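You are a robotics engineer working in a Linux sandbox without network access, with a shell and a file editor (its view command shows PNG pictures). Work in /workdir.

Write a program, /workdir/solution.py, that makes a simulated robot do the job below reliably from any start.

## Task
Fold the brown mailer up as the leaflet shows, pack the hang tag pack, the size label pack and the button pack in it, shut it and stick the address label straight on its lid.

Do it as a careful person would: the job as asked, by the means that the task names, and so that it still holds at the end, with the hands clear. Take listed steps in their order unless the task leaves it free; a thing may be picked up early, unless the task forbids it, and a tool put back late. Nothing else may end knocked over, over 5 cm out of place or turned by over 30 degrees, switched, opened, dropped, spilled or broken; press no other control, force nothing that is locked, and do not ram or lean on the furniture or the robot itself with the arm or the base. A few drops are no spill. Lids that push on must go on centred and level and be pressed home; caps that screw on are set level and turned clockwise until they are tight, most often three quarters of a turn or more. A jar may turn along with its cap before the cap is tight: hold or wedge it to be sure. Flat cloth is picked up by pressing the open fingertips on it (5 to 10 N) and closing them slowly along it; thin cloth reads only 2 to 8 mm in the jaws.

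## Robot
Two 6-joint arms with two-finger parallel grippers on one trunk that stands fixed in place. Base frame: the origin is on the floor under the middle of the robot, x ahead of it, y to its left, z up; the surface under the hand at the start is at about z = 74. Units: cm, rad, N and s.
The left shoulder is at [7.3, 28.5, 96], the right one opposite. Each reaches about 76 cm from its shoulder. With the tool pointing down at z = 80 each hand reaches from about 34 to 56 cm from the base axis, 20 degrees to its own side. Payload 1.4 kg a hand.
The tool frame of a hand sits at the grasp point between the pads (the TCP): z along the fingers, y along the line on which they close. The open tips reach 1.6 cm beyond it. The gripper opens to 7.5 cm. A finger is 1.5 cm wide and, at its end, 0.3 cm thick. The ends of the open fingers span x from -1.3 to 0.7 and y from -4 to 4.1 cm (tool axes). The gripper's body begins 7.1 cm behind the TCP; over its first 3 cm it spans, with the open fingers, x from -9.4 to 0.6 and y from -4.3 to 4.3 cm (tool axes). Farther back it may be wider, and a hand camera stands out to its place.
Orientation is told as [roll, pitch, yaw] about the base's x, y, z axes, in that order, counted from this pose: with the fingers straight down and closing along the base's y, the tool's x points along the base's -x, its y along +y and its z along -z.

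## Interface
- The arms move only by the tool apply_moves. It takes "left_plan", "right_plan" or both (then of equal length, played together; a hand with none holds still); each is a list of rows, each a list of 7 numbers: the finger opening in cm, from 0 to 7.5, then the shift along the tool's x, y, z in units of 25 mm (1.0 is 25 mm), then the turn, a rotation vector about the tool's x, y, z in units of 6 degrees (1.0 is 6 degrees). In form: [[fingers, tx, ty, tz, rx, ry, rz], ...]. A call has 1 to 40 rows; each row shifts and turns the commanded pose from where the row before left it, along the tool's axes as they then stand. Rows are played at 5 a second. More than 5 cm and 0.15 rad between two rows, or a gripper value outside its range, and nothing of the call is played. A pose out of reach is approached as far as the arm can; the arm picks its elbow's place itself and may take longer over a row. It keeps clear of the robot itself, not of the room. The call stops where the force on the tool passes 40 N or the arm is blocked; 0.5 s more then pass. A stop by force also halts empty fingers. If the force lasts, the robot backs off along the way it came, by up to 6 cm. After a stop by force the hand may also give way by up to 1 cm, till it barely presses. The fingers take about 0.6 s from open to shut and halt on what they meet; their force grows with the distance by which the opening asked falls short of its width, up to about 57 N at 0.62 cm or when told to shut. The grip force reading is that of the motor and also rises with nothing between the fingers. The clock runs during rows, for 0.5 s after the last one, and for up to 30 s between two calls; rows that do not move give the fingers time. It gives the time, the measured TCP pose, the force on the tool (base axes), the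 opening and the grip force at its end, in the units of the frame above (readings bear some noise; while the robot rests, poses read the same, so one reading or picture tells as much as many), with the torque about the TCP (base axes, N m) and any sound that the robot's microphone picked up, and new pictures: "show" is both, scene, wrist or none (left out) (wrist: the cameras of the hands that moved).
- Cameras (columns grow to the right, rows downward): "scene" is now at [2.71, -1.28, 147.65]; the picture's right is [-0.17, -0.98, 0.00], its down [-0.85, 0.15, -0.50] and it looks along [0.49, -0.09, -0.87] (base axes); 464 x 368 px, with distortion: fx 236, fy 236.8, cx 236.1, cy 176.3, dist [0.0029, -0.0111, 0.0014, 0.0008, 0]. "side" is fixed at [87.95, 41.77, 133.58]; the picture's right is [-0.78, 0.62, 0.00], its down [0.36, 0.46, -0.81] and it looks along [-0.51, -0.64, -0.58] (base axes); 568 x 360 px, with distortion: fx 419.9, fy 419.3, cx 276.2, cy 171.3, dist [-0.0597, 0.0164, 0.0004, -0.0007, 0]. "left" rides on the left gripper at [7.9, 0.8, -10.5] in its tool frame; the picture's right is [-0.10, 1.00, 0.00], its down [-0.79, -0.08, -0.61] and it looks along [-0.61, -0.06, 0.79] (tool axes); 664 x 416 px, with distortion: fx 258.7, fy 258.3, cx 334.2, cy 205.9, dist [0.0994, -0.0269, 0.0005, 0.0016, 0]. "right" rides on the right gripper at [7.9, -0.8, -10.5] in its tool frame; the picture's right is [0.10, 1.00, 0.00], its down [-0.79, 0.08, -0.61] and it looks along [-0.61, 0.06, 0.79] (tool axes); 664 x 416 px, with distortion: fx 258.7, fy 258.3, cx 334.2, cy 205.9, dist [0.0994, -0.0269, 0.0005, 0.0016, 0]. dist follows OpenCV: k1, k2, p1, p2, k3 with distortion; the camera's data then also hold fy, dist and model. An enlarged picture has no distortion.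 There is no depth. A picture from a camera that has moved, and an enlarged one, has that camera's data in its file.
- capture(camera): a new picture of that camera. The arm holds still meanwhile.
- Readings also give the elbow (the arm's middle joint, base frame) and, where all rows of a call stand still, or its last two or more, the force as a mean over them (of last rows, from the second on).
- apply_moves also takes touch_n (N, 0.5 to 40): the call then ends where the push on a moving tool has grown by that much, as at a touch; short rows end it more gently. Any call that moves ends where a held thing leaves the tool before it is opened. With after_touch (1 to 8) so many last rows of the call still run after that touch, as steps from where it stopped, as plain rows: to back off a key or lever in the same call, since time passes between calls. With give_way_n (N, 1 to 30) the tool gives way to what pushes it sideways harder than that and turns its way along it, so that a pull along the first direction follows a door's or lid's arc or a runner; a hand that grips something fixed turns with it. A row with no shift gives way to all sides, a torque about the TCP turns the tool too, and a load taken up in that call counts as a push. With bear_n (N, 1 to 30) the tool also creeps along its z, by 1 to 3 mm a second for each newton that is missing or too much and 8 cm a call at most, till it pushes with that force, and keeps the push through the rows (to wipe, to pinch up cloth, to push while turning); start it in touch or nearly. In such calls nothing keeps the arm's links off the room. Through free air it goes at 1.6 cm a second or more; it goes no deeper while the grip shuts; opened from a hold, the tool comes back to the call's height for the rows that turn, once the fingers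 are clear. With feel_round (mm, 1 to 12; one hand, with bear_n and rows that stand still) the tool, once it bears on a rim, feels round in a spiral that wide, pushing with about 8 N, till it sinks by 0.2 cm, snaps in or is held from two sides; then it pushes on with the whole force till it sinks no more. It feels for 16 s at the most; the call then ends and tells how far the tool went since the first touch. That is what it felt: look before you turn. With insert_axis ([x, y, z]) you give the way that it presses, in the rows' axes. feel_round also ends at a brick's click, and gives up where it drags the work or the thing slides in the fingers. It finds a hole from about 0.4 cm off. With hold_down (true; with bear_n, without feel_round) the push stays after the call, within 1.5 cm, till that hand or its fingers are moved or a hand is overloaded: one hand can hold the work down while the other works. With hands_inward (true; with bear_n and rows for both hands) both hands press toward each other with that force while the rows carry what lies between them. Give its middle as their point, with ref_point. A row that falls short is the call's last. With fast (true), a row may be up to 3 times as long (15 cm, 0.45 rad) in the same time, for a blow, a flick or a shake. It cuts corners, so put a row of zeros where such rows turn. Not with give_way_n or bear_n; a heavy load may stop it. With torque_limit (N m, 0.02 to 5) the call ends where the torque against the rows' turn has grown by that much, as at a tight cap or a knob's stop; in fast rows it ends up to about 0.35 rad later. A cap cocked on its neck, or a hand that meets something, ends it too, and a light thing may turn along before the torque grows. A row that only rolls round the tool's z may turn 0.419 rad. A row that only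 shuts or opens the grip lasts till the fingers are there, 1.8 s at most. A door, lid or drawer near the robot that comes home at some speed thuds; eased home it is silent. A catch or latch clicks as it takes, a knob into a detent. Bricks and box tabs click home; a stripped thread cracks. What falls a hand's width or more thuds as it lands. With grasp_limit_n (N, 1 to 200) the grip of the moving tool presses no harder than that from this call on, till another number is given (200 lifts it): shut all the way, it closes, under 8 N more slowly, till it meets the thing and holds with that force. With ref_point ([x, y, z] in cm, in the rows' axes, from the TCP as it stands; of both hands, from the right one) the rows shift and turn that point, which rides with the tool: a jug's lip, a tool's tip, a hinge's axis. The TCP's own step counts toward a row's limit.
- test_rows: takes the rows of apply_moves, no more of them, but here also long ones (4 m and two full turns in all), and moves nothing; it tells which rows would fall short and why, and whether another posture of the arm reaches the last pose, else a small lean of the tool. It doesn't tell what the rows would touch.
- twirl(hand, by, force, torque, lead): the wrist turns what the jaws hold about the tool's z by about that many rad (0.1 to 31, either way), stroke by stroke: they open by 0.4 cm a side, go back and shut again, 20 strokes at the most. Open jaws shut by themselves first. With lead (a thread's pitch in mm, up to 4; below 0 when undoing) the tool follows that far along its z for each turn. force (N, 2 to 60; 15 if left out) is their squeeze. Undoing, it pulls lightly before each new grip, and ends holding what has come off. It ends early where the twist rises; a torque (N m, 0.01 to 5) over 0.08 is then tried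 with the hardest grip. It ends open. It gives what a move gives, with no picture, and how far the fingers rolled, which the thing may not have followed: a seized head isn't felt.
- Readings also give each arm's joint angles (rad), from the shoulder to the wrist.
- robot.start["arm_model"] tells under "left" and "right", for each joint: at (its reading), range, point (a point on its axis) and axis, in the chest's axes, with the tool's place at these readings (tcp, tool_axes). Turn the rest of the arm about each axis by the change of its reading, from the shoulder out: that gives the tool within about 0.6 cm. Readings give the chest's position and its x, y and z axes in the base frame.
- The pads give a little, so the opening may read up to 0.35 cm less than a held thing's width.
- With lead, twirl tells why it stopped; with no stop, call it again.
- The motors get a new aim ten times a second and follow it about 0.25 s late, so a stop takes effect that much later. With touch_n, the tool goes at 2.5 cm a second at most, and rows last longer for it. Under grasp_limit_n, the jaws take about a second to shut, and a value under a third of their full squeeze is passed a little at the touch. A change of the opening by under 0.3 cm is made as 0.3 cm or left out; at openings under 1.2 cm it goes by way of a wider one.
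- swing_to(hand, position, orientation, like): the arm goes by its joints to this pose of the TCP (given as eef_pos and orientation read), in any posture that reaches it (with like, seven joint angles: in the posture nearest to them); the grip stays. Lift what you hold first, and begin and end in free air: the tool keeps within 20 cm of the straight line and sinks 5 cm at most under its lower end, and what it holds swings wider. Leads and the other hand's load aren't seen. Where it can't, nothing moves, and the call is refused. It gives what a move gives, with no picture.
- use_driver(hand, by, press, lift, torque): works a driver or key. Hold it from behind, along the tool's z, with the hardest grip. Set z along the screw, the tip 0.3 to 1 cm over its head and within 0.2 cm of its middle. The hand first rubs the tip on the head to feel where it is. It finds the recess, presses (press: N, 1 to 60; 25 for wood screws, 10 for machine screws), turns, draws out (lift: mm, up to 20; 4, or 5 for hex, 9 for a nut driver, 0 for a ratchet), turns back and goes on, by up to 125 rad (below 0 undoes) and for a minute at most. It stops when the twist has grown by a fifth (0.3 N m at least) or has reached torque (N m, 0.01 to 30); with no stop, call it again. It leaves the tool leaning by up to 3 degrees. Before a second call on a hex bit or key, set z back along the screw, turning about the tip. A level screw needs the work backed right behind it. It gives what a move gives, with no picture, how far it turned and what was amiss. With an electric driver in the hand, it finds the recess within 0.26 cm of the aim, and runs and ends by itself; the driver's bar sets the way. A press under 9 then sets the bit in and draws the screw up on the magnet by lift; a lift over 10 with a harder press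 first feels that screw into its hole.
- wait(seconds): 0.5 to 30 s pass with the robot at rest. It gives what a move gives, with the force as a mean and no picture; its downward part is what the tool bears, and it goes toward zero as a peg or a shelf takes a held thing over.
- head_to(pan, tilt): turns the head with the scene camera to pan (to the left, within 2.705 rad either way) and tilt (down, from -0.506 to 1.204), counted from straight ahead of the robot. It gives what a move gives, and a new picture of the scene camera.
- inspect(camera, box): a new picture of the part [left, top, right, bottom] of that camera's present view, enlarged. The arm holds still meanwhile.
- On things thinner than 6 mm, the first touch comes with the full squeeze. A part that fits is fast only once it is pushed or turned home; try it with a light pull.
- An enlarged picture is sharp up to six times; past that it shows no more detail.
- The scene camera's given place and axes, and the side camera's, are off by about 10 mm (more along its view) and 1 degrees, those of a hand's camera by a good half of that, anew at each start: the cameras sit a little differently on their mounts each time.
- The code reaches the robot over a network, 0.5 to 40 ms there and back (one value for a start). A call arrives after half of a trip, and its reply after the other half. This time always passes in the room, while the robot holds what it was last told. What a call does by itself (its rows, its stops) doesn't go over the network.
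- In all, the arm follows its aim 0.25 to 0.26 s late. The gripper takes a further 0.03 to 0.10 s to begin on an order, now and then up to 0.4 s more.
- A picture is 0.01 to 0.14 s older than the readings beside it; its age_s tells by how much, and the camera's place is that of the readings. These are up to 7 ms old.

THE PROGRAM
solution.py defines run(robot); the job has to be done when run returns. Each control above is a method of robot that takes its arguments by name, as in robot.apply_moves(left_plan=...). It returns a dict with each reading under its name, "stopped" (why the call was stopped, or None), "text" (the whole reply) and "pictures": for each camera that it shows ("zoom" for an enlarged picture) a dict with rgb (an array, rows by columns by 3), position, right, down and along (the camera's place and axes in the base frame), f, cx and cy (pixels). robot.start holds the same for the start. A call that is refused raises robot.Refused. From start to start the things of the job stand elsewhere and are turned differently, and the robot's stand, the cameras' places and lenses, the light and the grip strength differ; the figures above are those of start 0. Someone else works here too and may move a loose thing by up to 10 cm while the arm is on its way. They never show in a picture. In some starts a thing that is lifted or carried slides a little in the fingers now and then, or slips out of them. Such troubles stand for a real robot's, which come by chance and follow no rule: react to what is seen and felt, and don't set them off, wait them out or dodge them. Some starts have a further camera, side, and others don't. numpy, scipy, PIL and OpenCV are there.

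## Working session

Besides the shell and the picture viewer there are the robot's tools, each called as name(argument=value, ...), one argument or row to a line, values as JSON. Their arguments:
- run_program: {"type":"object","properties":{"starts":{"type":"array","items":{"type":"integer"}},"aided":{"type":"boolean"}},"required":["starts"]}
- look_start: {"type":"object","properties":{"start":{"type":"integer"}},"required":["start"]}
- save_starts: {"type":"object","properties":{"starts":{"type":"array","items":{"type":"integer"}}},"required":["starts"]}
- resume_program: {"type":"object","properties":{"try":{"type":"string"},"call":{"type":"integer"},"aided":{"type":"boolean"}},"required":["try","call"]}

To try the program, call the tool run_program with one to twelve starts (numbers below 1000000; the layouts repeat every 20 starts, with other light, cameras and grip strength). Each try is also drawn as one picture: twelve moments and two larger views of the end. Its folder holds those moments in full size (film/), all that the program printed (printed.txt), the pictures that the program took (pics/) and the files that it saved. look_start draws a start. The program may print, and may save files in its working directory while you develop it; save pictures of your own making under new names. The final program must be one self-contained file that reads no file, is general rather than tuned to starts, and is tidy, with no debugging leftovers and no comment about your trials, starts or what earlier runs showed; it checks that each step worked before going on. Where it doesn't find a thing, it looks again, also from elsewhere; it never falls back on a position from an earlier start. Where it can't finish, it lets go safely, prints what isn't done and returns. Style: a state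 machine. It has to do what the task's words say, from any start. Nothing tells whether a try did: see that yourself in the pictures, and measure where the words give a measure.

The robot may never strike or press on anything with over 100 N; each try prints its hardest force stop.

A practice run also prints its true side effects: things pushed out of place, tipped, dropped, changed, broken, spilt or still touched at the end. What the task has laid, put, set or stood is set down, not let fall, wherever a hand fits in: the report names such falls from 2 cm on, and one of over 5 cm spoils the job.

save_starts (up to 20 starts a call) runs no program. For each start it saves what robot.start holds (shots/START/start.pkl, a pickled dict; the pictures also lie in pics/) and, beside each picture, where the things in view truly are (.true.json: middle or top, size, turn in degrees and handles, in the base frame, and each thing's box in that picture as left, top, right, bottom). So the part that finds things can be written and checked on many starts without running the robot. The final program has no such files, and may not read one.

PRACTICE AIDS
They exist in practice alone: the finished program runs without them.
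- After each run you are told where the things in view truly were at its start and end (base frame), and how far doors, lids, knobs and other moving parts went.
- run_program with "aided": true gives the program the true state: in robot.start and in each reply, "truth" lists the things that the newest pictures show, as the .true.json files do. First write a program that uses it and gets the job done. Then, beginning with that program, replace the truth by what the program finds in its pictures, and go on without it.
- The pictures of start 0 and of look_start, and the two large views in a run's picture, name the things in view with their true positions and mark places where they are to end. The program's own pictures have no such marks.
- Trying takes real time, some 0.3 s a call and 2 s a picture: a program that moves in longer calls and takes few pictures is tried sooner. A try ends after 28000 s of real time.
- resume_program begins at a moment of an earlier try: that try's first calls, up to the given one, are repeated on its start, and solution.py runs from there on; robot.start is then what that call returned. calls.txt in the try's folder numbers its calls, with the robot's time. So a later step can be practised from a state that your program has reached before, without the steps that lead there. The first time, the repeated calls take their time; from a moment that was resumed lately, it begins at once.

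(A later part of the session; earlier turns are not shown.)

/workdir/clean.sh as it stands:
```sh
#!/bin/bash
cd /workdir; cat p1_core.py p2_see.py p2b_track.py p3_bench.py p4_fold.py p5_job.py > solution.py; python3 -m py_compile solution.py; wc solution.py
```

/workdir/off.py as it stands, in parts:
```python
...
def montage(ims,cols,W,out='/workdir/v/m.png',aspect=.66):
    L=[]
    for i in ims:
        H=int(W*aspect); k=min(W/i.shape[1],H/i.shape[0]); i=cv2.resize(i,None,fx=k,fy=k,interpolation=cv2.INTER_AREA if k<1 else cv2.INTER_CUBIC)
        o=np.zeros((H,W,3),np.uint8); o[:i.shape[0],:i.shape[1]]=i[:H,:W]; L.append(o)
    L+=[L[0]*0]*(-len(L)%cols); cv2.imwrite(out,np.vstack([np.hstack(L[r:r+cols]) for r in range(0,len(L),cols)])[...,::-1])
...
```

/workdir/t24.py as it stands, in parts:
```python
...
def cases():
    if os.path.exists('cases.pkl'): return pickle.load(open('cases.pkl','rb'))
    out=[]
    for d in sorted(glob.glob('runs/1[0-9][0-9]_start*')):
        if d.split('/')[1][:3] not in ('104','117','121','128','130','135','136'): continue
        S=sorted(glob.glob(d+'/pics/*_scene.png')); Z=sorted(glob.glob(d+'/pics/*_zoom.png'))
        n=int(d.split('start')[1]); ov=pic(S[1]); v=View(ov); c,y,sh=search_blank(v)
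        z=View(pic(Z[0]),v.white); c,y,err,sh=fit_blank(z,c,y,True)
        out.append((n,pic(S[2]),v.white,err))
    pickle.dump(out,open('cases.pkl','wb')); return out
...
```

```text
truly, at the start (base frame, cm): brown mailer middle [26.7, 4.0, 74.1], turned -95.0 degrees; hang tag pack middle [29.6, -31.1, 74.8], turned 45.0 degrees; brown mailer inside top [27.1, 4.0, 74.3], turned -95.0 degrees; size label pack middle [52.3, -17.0, 74.8], turned 117.0 degrees; button pack middle [38.4, -19.0, 74.8], turned 73.0 degrees; address label middle [50.3, 24.2, 81.5], turned -60.0 degrees; brown mailer back wall middle [35.5, 3.2, 74.1], turned to -0.0 degrees (shut 90.0, open 0.0); brown mailer left back ear middle [36.3, 14.1, 74.1], turned to 0.0 degrees (shut 90.0, open 0.0); brown mailer left outer wall middle [27.8, 15.9, 74.1], turned to -0.0 degrees (shut 90.0, open 0.0); brown mailer right inner wall middle [24.9, -14.8, 74.1], turned to 0.0 degrees (shut 90.0, open 0.0); brown mailer left wall top middle [28.1, 19.4, 74.1], turned to 0.0 degrees (shut 90.0, open 0.0); brown mailer lid middle [44.1, 2.4, 74.1], turned to -0.0 degrees (shut 90.0, open 0.0); brown mailer right wall top middle [25.2, -11.4, 74.1], turned to 0.0 degrees (shut 90.0, open 0.0); brown mailer left lid wing middle [45.0, 12.4, 74.1], turned to 0.0 degrees (shut 90.0, open 0.0); brown mailer front wall middle [18.0, 4.8, 74.1], turned to 0.0 degrees (shut 90.0, open 0.0); brown mailer right back ear middle [34.3, -7.8, 74.1], turned to 0.0 degrees (shut 90.0, open 0.0)
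truly, at the end (base frame, cm): brown mailer middle [41.0, -3.9, 74.1], turned -93.0 degrees; hang tag pack middle [41.6, -4.0, 75.1], turned 87.0 degrees; brown mailer inside top [41.4, -4.0, 74.3], turned -93.0 degrees; size label pack middle [41.9, -3.7, 76.8], turned -93.0 degrees; address label middle [40.7, -6.2, 80.4], turned -94.0 degrees; brown mailer left wall top middle [41.5, 4.6, 80.4], turned to 90.7 degrees (shut 90.0, open 0.0); brown mailer right wall top middle [40.5, -12.4, 80.5], turned to 89.2 degrees (shut 90.0, open 0.0); brown mailer left front ear middle [38.3, 4.7, 77.2], turned to 89.5 degrees (shut 90.0, open 0.0); brown mailer right front ear middle [37.3, -12.2, 77.2], turned to 89.5 degrees (shut 90.0, open 0.0); brown mailer left outer wall middle [41.5, 4.9, 77.3], turned to 89.6 degrees (shut 90.0, open 0.0); brown mailer left lid wing middle [41.6, 3.7, 77.9], turned to 90.7 degrees (shut 90.0, open 0.0); brown mailer right outer wall middle [40.5, -12.8, 77.3], turned to 89.6 degrees (shut 90.0, open 0.0); brown mailer left inner wall middle [41.5, 4.2, 77.3], turned to 88.6 degrees (shut 90.0, open 0.0); brown mailer right lid wing middle [40.6, -11.6, 77.9], turned to 91.0 degrees (shut 90.0, open 0.0); brown mailer right inner wall middle [40.5, -12.1, 77.4], turned to 90.2 degrees (shut 90.0, open 0.0); brown mailer right back ear middle [43.6, -12.6, 77.1], turned to 89.5 degrees (shut 90.0, open 0.0)
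truly, parts that move: brown mailer back wall turns from 90 (shut) to 0 (open) degrees: -0 at the start, -0.1 to 91.2 on the way, 91 at the end; brown mailer left back ear turns from 90 (shut) to 0 (open) degrees: 0 at the start, 0 to 160.8 on the way, 89.5 at the end; brown mailer left outer wall turns from 90 (shut) to 0 (open) degrees: -0 at the start, -0.1 to 93 on the way, 89.6 at the end; brown mailer right inner wall turns from 90 (shut) to 0 (open) degrees: 0 at the start, -0.3 to 122.3 on the way, 90.2 at the end; brown mailer left wall top turns from 90 (shut) to 0 (open) degrees: 0 at the start, -0.8 to 92.5 on the way, 90.7 at the end; brown mailer lid turns from 90 (shut) to 0 (open) degrees: -0 at the start, -1.7 to 91.4 on the way, 91.4 at the end; brown mailer right wall top turns from 90 (shut) to 0 (open) degrees: 0 at the start, -0.6 to 92.6 on the way, 89.2 at the end; brown mailer left lid wing turns from 90 (shut) to 0 (open) degrees: 0 at the start, -1.4 to 172 on the way, 90.7 at the end
While packing the packs: the button pack is not where it was
The mailer is shut; the label lies 0.3 cm from its place, turned by 0 degrees.

start 235: the program ran to its end; ended at 1169 s after 790 calls; force stops 0; side effects: none; picture: runs/137_start235/film.png
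truly, at the start (base frame, cm): brown mailer middle [31.3, -1.1, 74.1], turned -94.0 degrees; hang tag pack middle [40.5, -29.0, 74.8], turned -95.0 degrees; brown mailer inside top [31.7, -1.2, 74.3], turned -94.0 degrees; size label pack middle [49.7, -23.5, 74.8], turned 9.0 degrees; button pack middle [56.5, -35.0, 74.8], turned 73.0 degrees; address label middle [52.9, 27.6, 81.5], turned -66.0 degrees; brown mailer front wall middle [22.6, -0.5, 74.1], turned to 0.0 degrees (shut 90.0, open 0.0); brown mailer left front ear middle [23.5, 10.5, 74.1], turned to -0.0 degrees (shut 90.0, open 0.0); brown mailer left outer wall middle [32.2, 10.8, 74.1], turned to -0.0 degrees (shut 90.0, open 0.0); brown mailer left wall top middle [32.5, 14.3, 74.1], turned to 0.0 degrees (shut 90.0, open 0.0); brown mailer right wall top middle [30.2, -16.6, 74.1], turned to 0.0 degrees (shut 90.0, open 0.0); brown mailer right inner wall middle [29.9, -20.0, 74.1], turned to 0.0 degrees (shut 90.0, open 0.0); brown mailer back wall middle [40.1, -1.8, 74.1], turned to -0.0 degrees (shut 90.0, open 0.0); brown mailer right outer wall middle [30.4, -13.1, 74.1], turned to -0.0 degrees (shut 90.0, open 0.0); brown mailer right front ear middle [21.9, -11.4, 74.1], turned to -0.0 degrees (shut 90.0, open 0.0); brown mailer left back ear middle [40.8, 9.2, 74.1], turned to 0.0 degrees (shut 90.0, open 0.0)
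truly, at the end (base frame, cm): brown mailer middle [42.1, -6.6, 74.1], turned -88.0 degrees; hang tag pack middle [42.9, -6.2, 75.1], turned 91.0 degrees; brown mailer inside top [42.5, -6.6, 74.3], turned -88.0 degrees; size label pack middle [42.9, -6.6, 76.8], turned 91.0 degrees; button pack middle [42.9, -6.4, 78.5], turned -93.0 degrees; address label middle [42.6, -8.7, 80.4], turned -88.0 degrees; brown mailer right wall top middle [42.4, -15.1, 80.5], turned to 88.5 degrees (shut 90.0, open 0.0); brown mailer right front ear middle [39.2, -15.2, 77.2], turned to 89.5 degrees (shut 90.0, open 0.0); brown mailer left wall top middle [41.9, 1.9, 80.4], turned to 90.5 degrees (shut 90.0, open 0.0); brown mailer right lid wing middle [42.5, -14.3, 77.9], turned to 89.1 degrees (shut 90.0, open 0.0); brown mailer right outer wall middle [42.4, -15.4, 77.3], turned to 89.6 degrees (shut 90.0, open 0.0); brown mailer right inner wall middle [42.4, -14.7, 77.4], turned to 90.8 degrees (shut 90.0, open 0.0); brown mailer left front ear middle [38.7, 1.9, 77.2], turned to 89.5 degrees (shut 90.0, open 0.0); brown mailer left outer wall middle [41.9, 2.3, 77.3], turned to 89.6 degrees (shut 90.0, open 0.0); brown mailer left lid wing middle [42.0, 1.0, 77.9], turned to 92.4 degrees (shut 90.0, open 0.0); brown mailer left inner wall middle [41.9, 1.6, 77.3], turned to 88.9 degrees (shut 90.0, open 0.0)
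truly, parts that move: brown mailer front wall turns from 90 (shut) to 0 (open) degrees: 0 at the start, 0 to 145.1 on the way, 89.3 at the end; brown mailer left front ear turns from 90 (shut) to 0 (open) degrees: -0 at the start, -23.4 to 90.1 on the way, 89.5 at the end; brown mailer left outer wall turns from 90 (shut) to 0 (open) degrees: -0 at the start, -0.1 to 90.4 on the way, 89.6 at the end; brown mailer left wall top turns from 90 (shut) to 0 (open) degrees: 0 at the start, -1 to 92.9 on the way, 90.5 at the end; brown mailer right wall top turns from 90 (shut) to 0 (open) degrees: 0 at the start, -0.6 to 93 on the way, 88.5 at the end; brown mailer right inner wall turns from 90 (shut) to 0 (open) degrees: 0 at the start, -0.1 to 123.7 on the way, 90.8 at the end; brown mailer back wall turns from 90 (shut) to 0 (open) degrees: -0 at the start, -0 to 91.2 on the way, 91.1 at the end; brown mailer right outer wall turns from 90 (shut) to 0 (open) degrees: -0 at the start, -0.1 to 90.4 on the way, 89.6 at the end
The mailer is shut; the label lies 0.1 cm from its place, turned by 0 degrees.

start 238: the program ran to its end; ended at 1141 s after 784 calls; force stops 0; side effects: none; picture: runs/137_start238/film.png
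truly, at the start (base frame, cm): brown mailer middle [33.7, 3.9, 74.1], turned -97.0 degrees; hang tag pack middle [46.3, -34.6, 74.8], turned 18.0 degrees; brown mailer inside top [34.1, 3.8, 74.3], turned -97.0 degrees; size label pack middle [53.3, -19.7, 74.8], turned -31.0 degrees; button pack middle [35.5, -38.2, 74.8], turned -109.0 degrees; address label middle [50.9, 26.5, 81.5], turned -91.0 degrees; brown mailer right inner wall middle [31.3, -14.9, 74.1], turned to 0.0 degrees (shut 90.0, open 0.0); brown mailer left outer wall middle [35.1, 15.8, 74.1], turned to -0.0 degrees (shut 90.0, open 0.0); brown mailer right wall top middle [31.7, -11.5, 74.1], turned to 0.0 degrees (shut 90.0, open 0.0); brown mailer front wall middle [25.0, 4.9, 74.1], turned to 0.0 degrees (shut 90.0, open 0.0); brown mailer left front ear middle [26.4, 15.8, 74.1], turned to -0.0 degrees (shut 90.0, open 0.0); brown mailer right outer wall middle [32.2, -8.0, 74.1], turned to -0.0 degrees (shut 90.0, open 0.0); brown mailer left wall top middle [35.6, 19.2, 74.1], turned to 0.0 degrees (shut 90.0, open 0.0); brown mailer back wall middle [42.4, 2.8, 74.1], turned to -0.0 degrees (shut 90.0, open 0.0); brown mailer left back ear middle [43.6, 13.7, 74.1], turned to 0.0 degrees (shut 90.0, open 0.0); brown mailer right back ear middle [40.9, -8.1, 74.1], turned to 0.0 degrees (shut 90.0, open 0.0)
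truly, at the end (base frame, cm): brown mailer middle [42.0, -4.4, 74.1], turned -93.0 degrees; hang tag pack middle [42.6, -4.3, 75.1], turned 86.0 degrees; brown mailer inside top [42.4, -4.4, 74.3], turned -93.0 degrees; button pack middle [42.7, -4.1, 78.5], turned 86.0 degrees; address label middle [42.0, -6.7, 80.4], turned -93.0 degrees; brown mailer right wall top middle [41.5, -12.9, 80.5], turned to 89.9 degrees (shut 90.0, open 0.0); brown mailer left wall top middle [42.5, 4.1, 80.4], turned to 91.0 degrees (shut 90.0, open 0.0); brown mailer right front ear middle [38.3, -12.7, 77.2], turned to 89.5 degrees (shut 90.0, open 0.0); brown mailer left front ear middle [39.3, 4.3, 77.2], turned to 89.5 degrees (shut 90.0, open 0.0); brown mailer right outer wall middle [41.4, -13.3, 77.3], turned to 89.6 degrees (shut 90.0, open 0.0); brown mailer right lid wing middle [41.6, -11.9, 77.9], turned to 94.2 degrees (shut 90.0, open 0.0); brown mailer right inner wall middle [41.5, -12.5, 77.4], turned to 89.4 degrees (shut 90.0, open 0.0); brown mailer left outer wall middle [42.5, 4.4, 77.3], turned to 89.6 degrees (shut 90.0, open 0.0); brown mailer left lid wing middle [42.5, 3.1, 77.9], turned to 93.5 degrees (shut 90.0, open 0.0); brown mailer left inner wall middle [42.5, 3.7, 77.3], turned to 88.3 degrees (shut 90.0, open 0.0); brown mailer left back ear middle [45.6, 3.9, 77.1], turned to 89.5 degrees (shut 90.0, open 0.0)
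truly, parts that move: brown mailer right inner wall turns from 90 (shut) to 0 (open) degrees: 0 at the start, -0.2 to 123.3 on the way, 89.4 at the end; brown mailer left outer wall turns from 90 (shut) to 0 (open) degrees: -0 at the start, -0.1 to 90.4 on the way, 89.6 at the end; brown mailer right wall top turns from 90 (shut) to 0 (open) degrees: 0 at the start, -0.5 to 92.8 on the way, 89.9 at the end; brown mailer front wall turns from 90 (shut) to 0 (open) degrees: 0 at the start, 0 to 145.3 on the way, 89.3 at the end; brown mailer left front ear turns from 90 (shut) to 0 (open) degrees: -0 at the start, -23.8 to 90.1 on the way, 89.5 at the end; brown mailer right outer wall turns from 90 (shut) to 0 (open) degrees: -0 at the start, -0.1 to 90.6 on the way, 89.6 at the end; brown mailer left wall top turns from 90 (shut) to 0 (open) degrees: 0 at the start, -0.8 to 92.4 on the way, 91 at the end; brown mailer back wall turns from 90 (shut) to 0 (open) degrees: -0 at the start, -0.1 to 91.2 on the way, 91.1 at the end
The mailer is shut; the label lies 0.2 cm from its place, turned by 0 degrees.

start 239: the program ran to its end; ended at 1181 s after 819 calls; force stops 0; side effects: none; picture: runs/137_start239/film.png
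truly, at the start (base frame, cm): brown mailer middle [34.7, -0.9, 74.1], turned -70.0 degrees; hang tag pack middle [54.9, -34.7, 74.8], turned 83.0 degrees; brown mailer inside top [35.1, -0.8, 74.3], turned -70.0 degrees; size label pack middle [45.6, -31.8, 74.8], turned 4.0 degrees; button pack middle [55.1, -15.5, 74.8], turned 143.0 degrees; address label middle [49.0, 27.0, 81.5], turned -93.0 degrees; brown mailer left front ear middle [22.8, 6.5, 74.1], turned to -0.0 degrees (shut 90.0, open 0.0); brown mailer left outer wall middle [30.7, 10.4, 74.1], turned to -0.0 degrees (shut 90.0, open 0.0); brown mailer left wall top middle [29.5, 13.7, 74.1], turned to 0.0 degrees (shut 90.0, open 0.0); brown mailer right front ear middle [30.2, -14.2, 74.1], turned to -0.0 degrees (shut 90.0, open 0.0); brown mailer left inner wall middle [28.3, 16.9, 74.1], turned to 0.0 degrees (shut 90.0, open 0.0); brown mailer front wall middle [26.4, -3.9, 74.1], turned to 0.0 degrees (shut 90.0, open 0.0); brown mailer right inner wall middle [41.0, -18.8, 74.1], turned to 0.0 degrees (shut 90.0, open 0.0); brown mailer right wall top middle [39.9, -15.5, 74.1], turned to 0.0 degrees (shut 90.0, open 0.0); brown mailer right outer wall middle [38.7, -12.2, 74.1], turned to -0.0 degrees (shut 90.0, open 0.0); brown mailer left back ear middle [39.2, 12.3, 74.1], turned to 0.0 degrees (shut 90.0, open 0.0)
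truly, at the end (base frame, cm): brown mailer middle [41.8, -4.8, 74.1], turned -95.0 degrees; hang tag pack middle [42.4, -4.7, 75.1], turned -95.0 degrees; brown mailer inside top [42.2, -4.9, 74.3], turned -95.0 degrees; size label pack middle [42.4, -5.0, 76.8], turned 85.0 degrees; button pack middle [42.5, -4.9, 78.5], turned 86.0 degrees; address label middle [42.0, -7.2, 80.4], turned -95.0 degrees; brown mailer right wall top middle [41.1, -13.3, 80.5], turned to 89.9 degrees (shut 90.0, open 0.0); brown mailer left wall top middle [42.5, 3.7, 80.4], turned to 90.8 degrees (shut 90.0, open 0.0); brown mailer right front ear middle [37.9, -13.0, 77.2], turned to 89.5 degrees (shut 90.0, open 0.0); brown mailer left front ear middle [39.3, 3.9, 77.2], turned to 89.5 degrees (shut 90.0, open 0.0); brown mailer right outer wall middle [41.0, -13.7, 77.3], turned to 89.6 degrees (shut 90.0, open 0.0); brown mailer right lid wing middle [41.3, -12.3, 77.9], turned to 94.4 degrees (shut 90.0, open 0.0); brown mailer right inner wall middle [41.1, -12.9, 77.4], turned to 89.5 degrees (shut 90.0, open 0.0); brown mailer left outer wall middle [42.5, 4.0, 77.3], turned to 89.6 degrees (shut 90.0, open 0.0); brown mailer left lid wing middle [42.5, 2.7, 77.9], turned to 94.5 degrees (shut 90.0, open 0.0); brown mailer left inner wall middle [42.5, 3.3, 77.3], turned to 88.5 degrees (shut 90.0, open 0.0)
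truly, parts that move: brown mailer left front ear turns from 90 (shut) to 0 (open) degrees: -0 at the start, -23.8 to 90.1 on the way, 89.5 at the end; brown mailer left outer wall turns from 90 (shut) to 0 (open) degrees: -0 at the start, -0.1 to 90.4 on the way, 89.6 at the end; brown mailer left wall top turns from 90 (shut) to 0 (open) degrees: 0 at the start, -0.3 to 92.9 on the way, 90.8 at the end; brown mailer right front ear turns from 90 (shut) to 0 (open) degrees: -0 at the start, -23.8 to 101.8 on the way, 89.5 at the end; brown mailer left inner wall turns from 90 (shut) to 0 (open) degrees: 0 at the start, -0.2 to 125.8 on the way, 88.5 at the end; brown mailer front wall turns from 90 (shut) to 0 (open) degrees: 0 at the start, 0 to 145.3 on the way, 89.4 at the end; brown mailer right inner wall turns from 90 (shut) to 0 (open) degrees: 0 at the start, -0.3 to 124.5 on the way, 89.5 at the end; brown mailer right wall top turns from 90 (shut) to 0 (open) degrees: 0 at the start, -0.6 to 93.1 on the way, 89.9 at the end
While packing the packs: the hang tag pack is not where it was
The mailer is shut; the label lies 0.2 cm from its place, turned by 0 degrees.
```

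```bash
cd /workdir; mkdir -p v137; cp p*_*.py solution.py v137/; cat > t31.py <<'EOF'
from off import *
ims=[]
for d in sorted(glob.glob('runs/137_start*')):
    Z=sorted(glob.glob(d+'/pics/*_zoom.png'),key=lambda f:int(f.split('/')[-1].split('_')[0]))
    i=cv2.imread(Z[-1])[...,::-1].copy(); i=cv2.resize(i,(464,368)); cv2.putText(i,d[-3:],(5,30),0,1,(255,255,0),2); ims.append(i)
montage(ims,4,400,aspect=.79)
EOF
python3 t31.py; cat sc.py
```

```text
import sys,glob,cv2,numpy as np,os
from off import montage
run,pat,cols,W=sys.argv[1:5]; lo,hi,st=map(int,sys.argv[5:8]); crop=list(map(int,sys.argv[8:12]))
fs=[f for f in sorted(glob.glob(f'runs/{run}/pics/*{pat}.png')) if lo<=int(os.path.basename(f).split('_')[0])<=hi][::st]
ims=[]
for f in fs:
    i=cv2.imread(f)[...,::-1].copy()
    if crop: i=i[crop[1]:crop[3],crop[0]:crop[2]]
    k=int(W)/i.shape[1]; i=cv2.resize(i,None,fx=k,fy=k,interpolation=cv2.INTER_CUBIC)
    cv2.putText(i,os.path.basename(f)[:-4],(3,14),0,0.5,(255,0,0),2); ims.append(i)
montage(ims,int(cols),int(W),aspect=ims[0].shape[0]/ims[0].shape[1]); print(len(ims))
```

View /workdir/v/m.png

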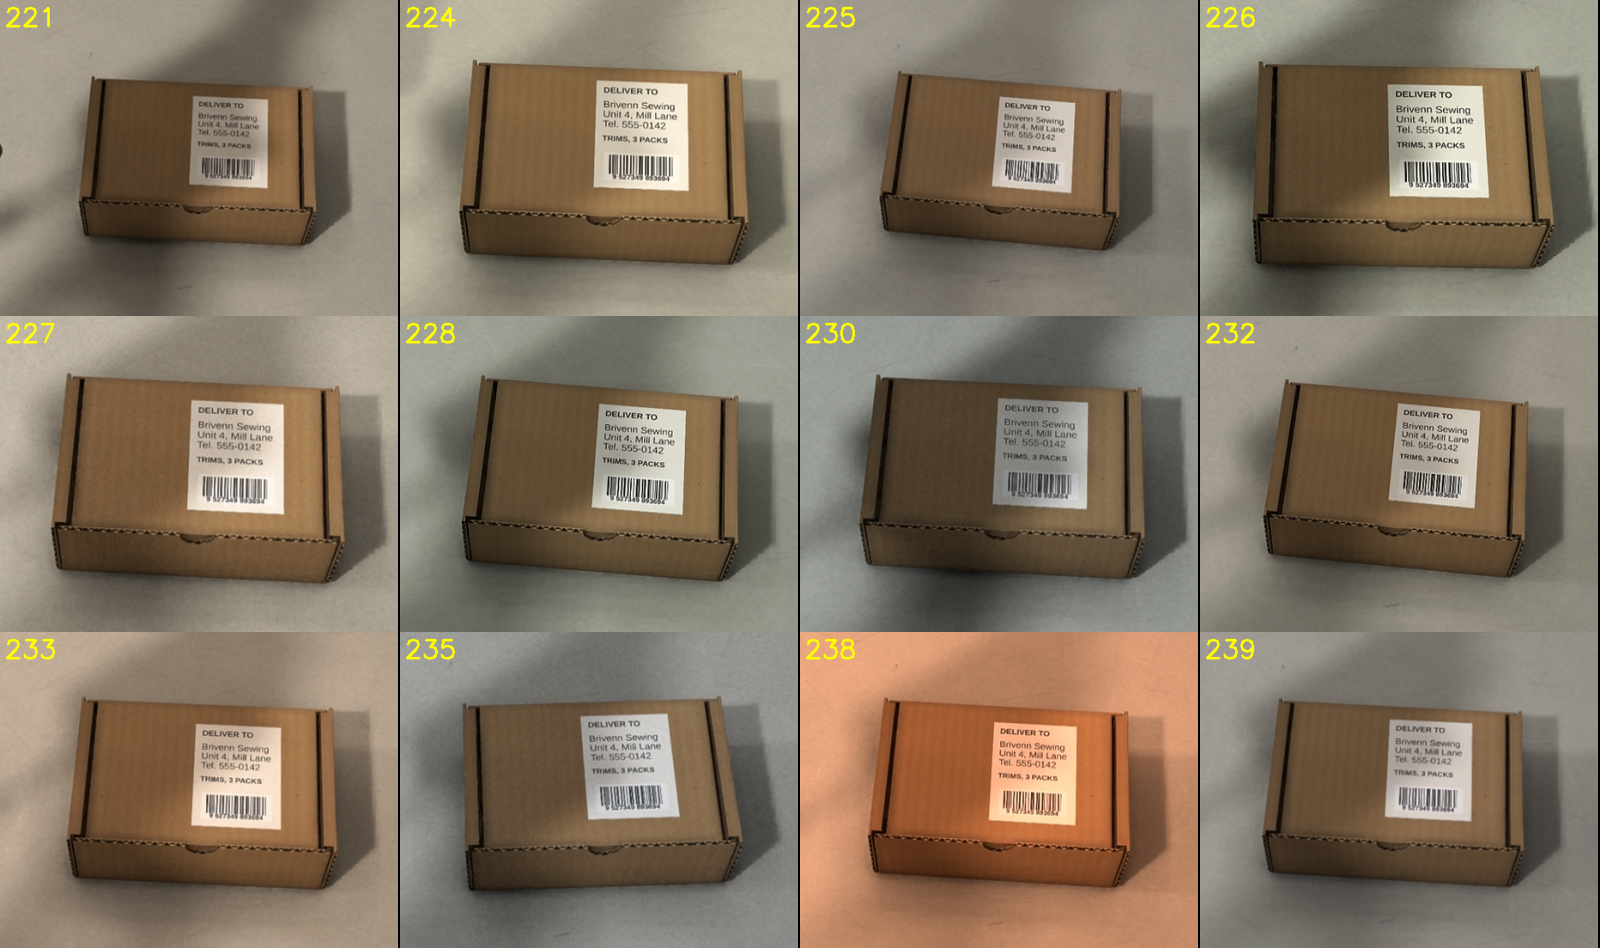

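```bash
cd /workdir; cat > t32.py <<'EOF'
from off import *
ims=[]
num=lambda f:int(f.split('/')[-1].split('_')[0])
for n in (221,227,228,233,238):
    d=f'runs/137_start{n}'
    Z=sorted(glob.glob(d+'/pics/*_zoom.png'),key=num); L={num(f) for f in glob.glob(d+'/pics/*_left.png')}
    looks=[f for f in Z if num(f)+1 in L]
    allz=[num(f) for f in Z]
    # looks that follow pack searches (zooms without hand views), late in the run
    late=[k for k,f in enumerate(looks) if k and any(num(looks[k-1])<z<num(f) for z in allz) and num(f)>450]
    late=[k for k in late if num(looks[k])<num(looks[-1])-60][-4:]
    for k in late+[None]*(4-len(late)):
        if k is None: ims.append(np.zeros((368,464,3),np.uint8)); continue
        i=cv2.resize(cv2.imread(looks[k])[...,::-1].copy(),(464,368)); cv2.putText(i,f'{n} {num(looks[k])}',(5,30),0,1,(255,255,0),2); ims.append(i)
montage(ims,4,330,aspect=.79)
EOF
python3 t32.py
```

```text
(no output)
```

View /workdir/v/m.png

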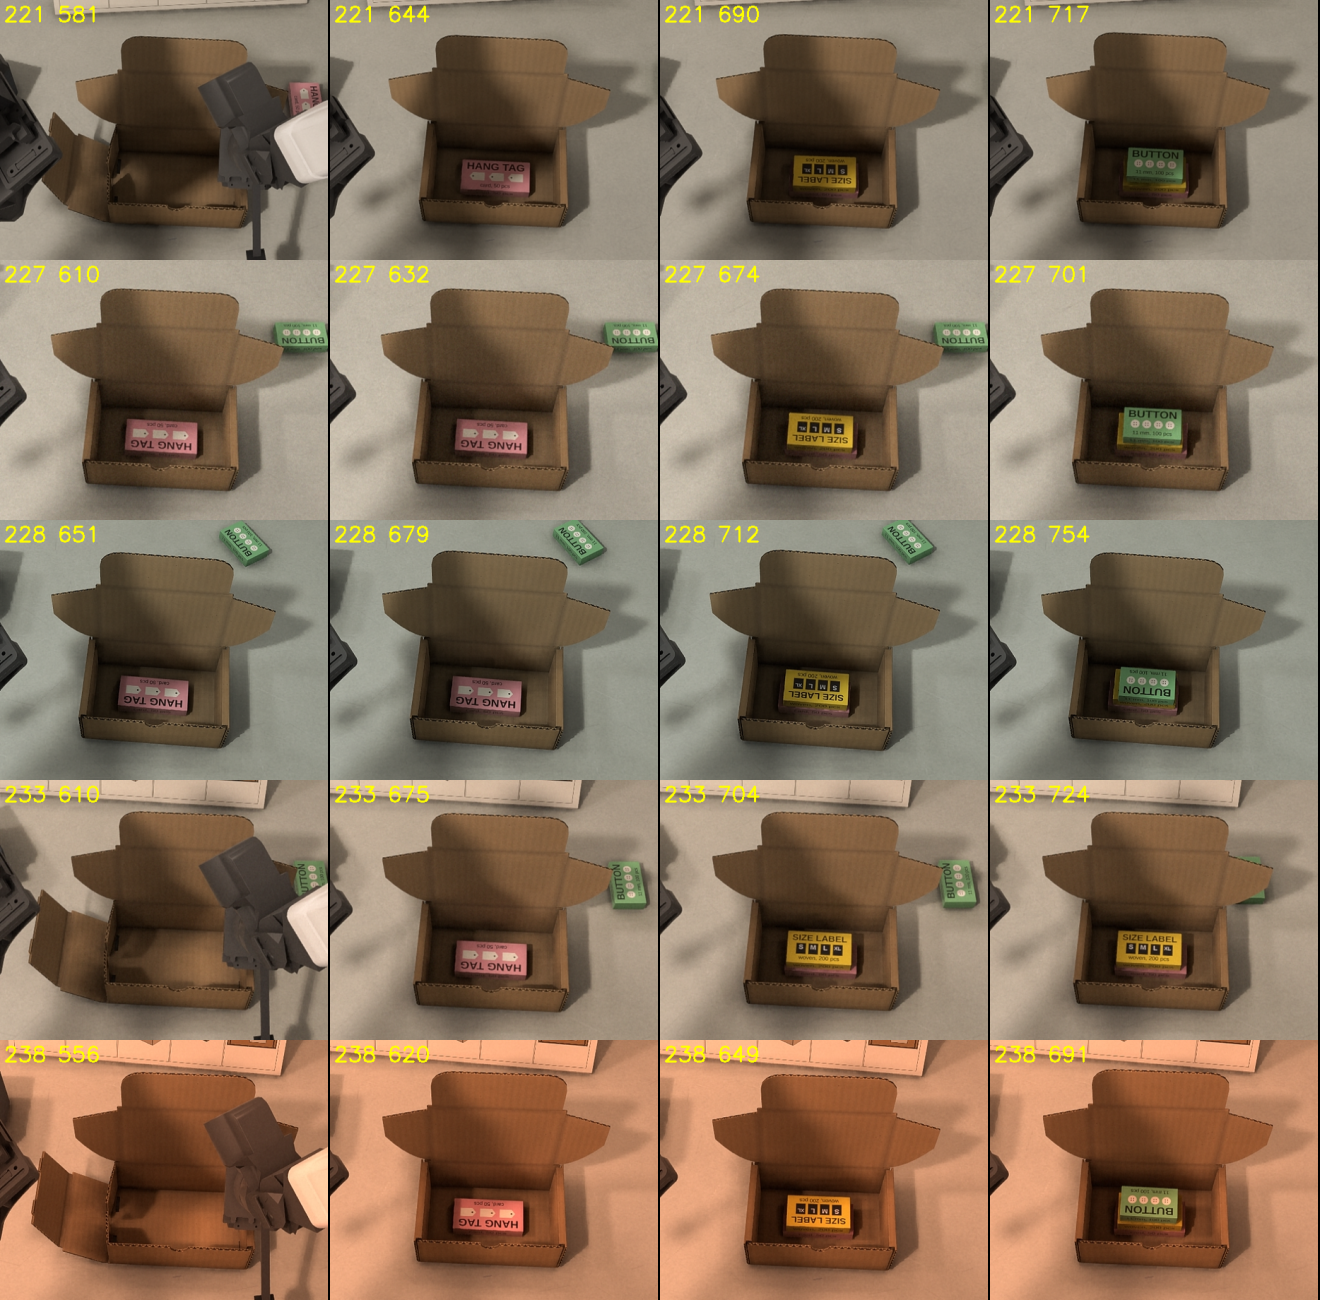

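```bash
cd /workdir; python3 sc.py 137_start233 zoom 4 330 724 830 1; ./clean.sh; cmp solution.py runs/137_start233/solution.py && echo same; grep -n -i -E "truth|open\(|pickle|debug|trial|start [0-9]|run [0-9]|TODO" solution.py; grep -n "print(" solution.py
```

```text
5
  2476  16105 126338 solution.py
same
682:def without_print(image, pixels):
743:    evidence = without_print(tint_match(top_view(view, grid)[1], tint), 3)
750:    evidence = without_print(tint_match(view.tint, tint), 0.8 * view.focal[0] / np.linalg.norm(centre - view.p))
759:    return without_print(white.astype(np.float32), 0.7 * view.focal[0] / np.linalg.norm(point - view.p))
774:    evidence = np.clip((without_print(light.astype(np.float32), 3) + 0.3) / 0.25, -1, 1) * colourless
2212:                    print(f"While {self.state.value}: {trouble}")
2216:            print(f"Gave up {reason}. Not done:",
2250:                print(f"While freeing the {h} hand: {trouble}")
2264:                print(f"While looking again: {trouble}")
2471:        print(f"The mailer is shut; the label lies {off:.1f} cm from its place, turned by {abs(turn):.0f} degrees.")
```

View /workdir/v/m.png

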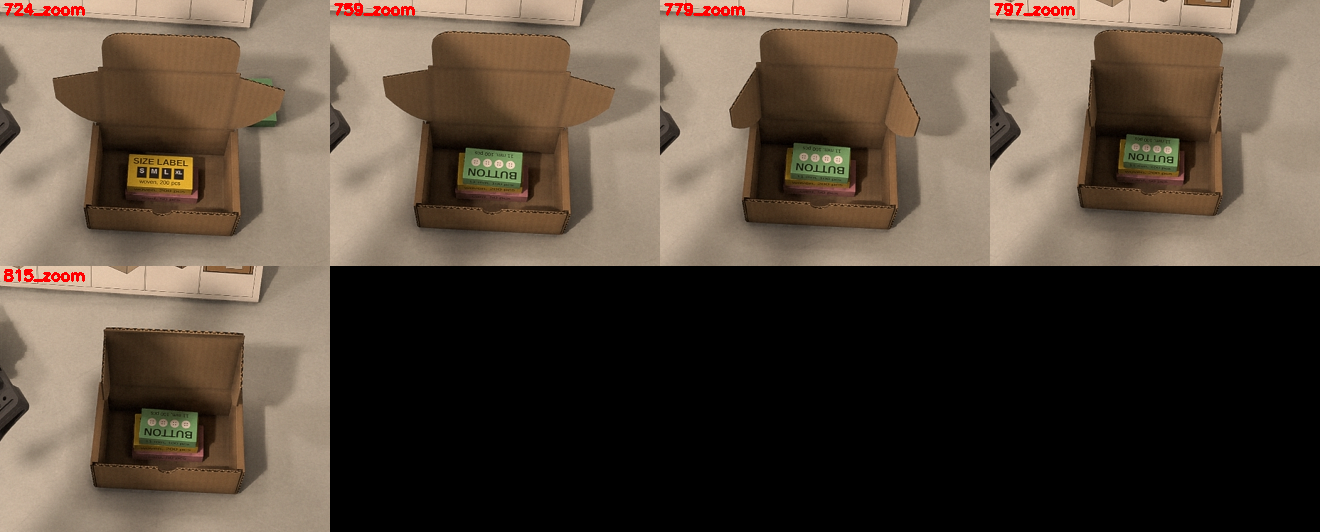

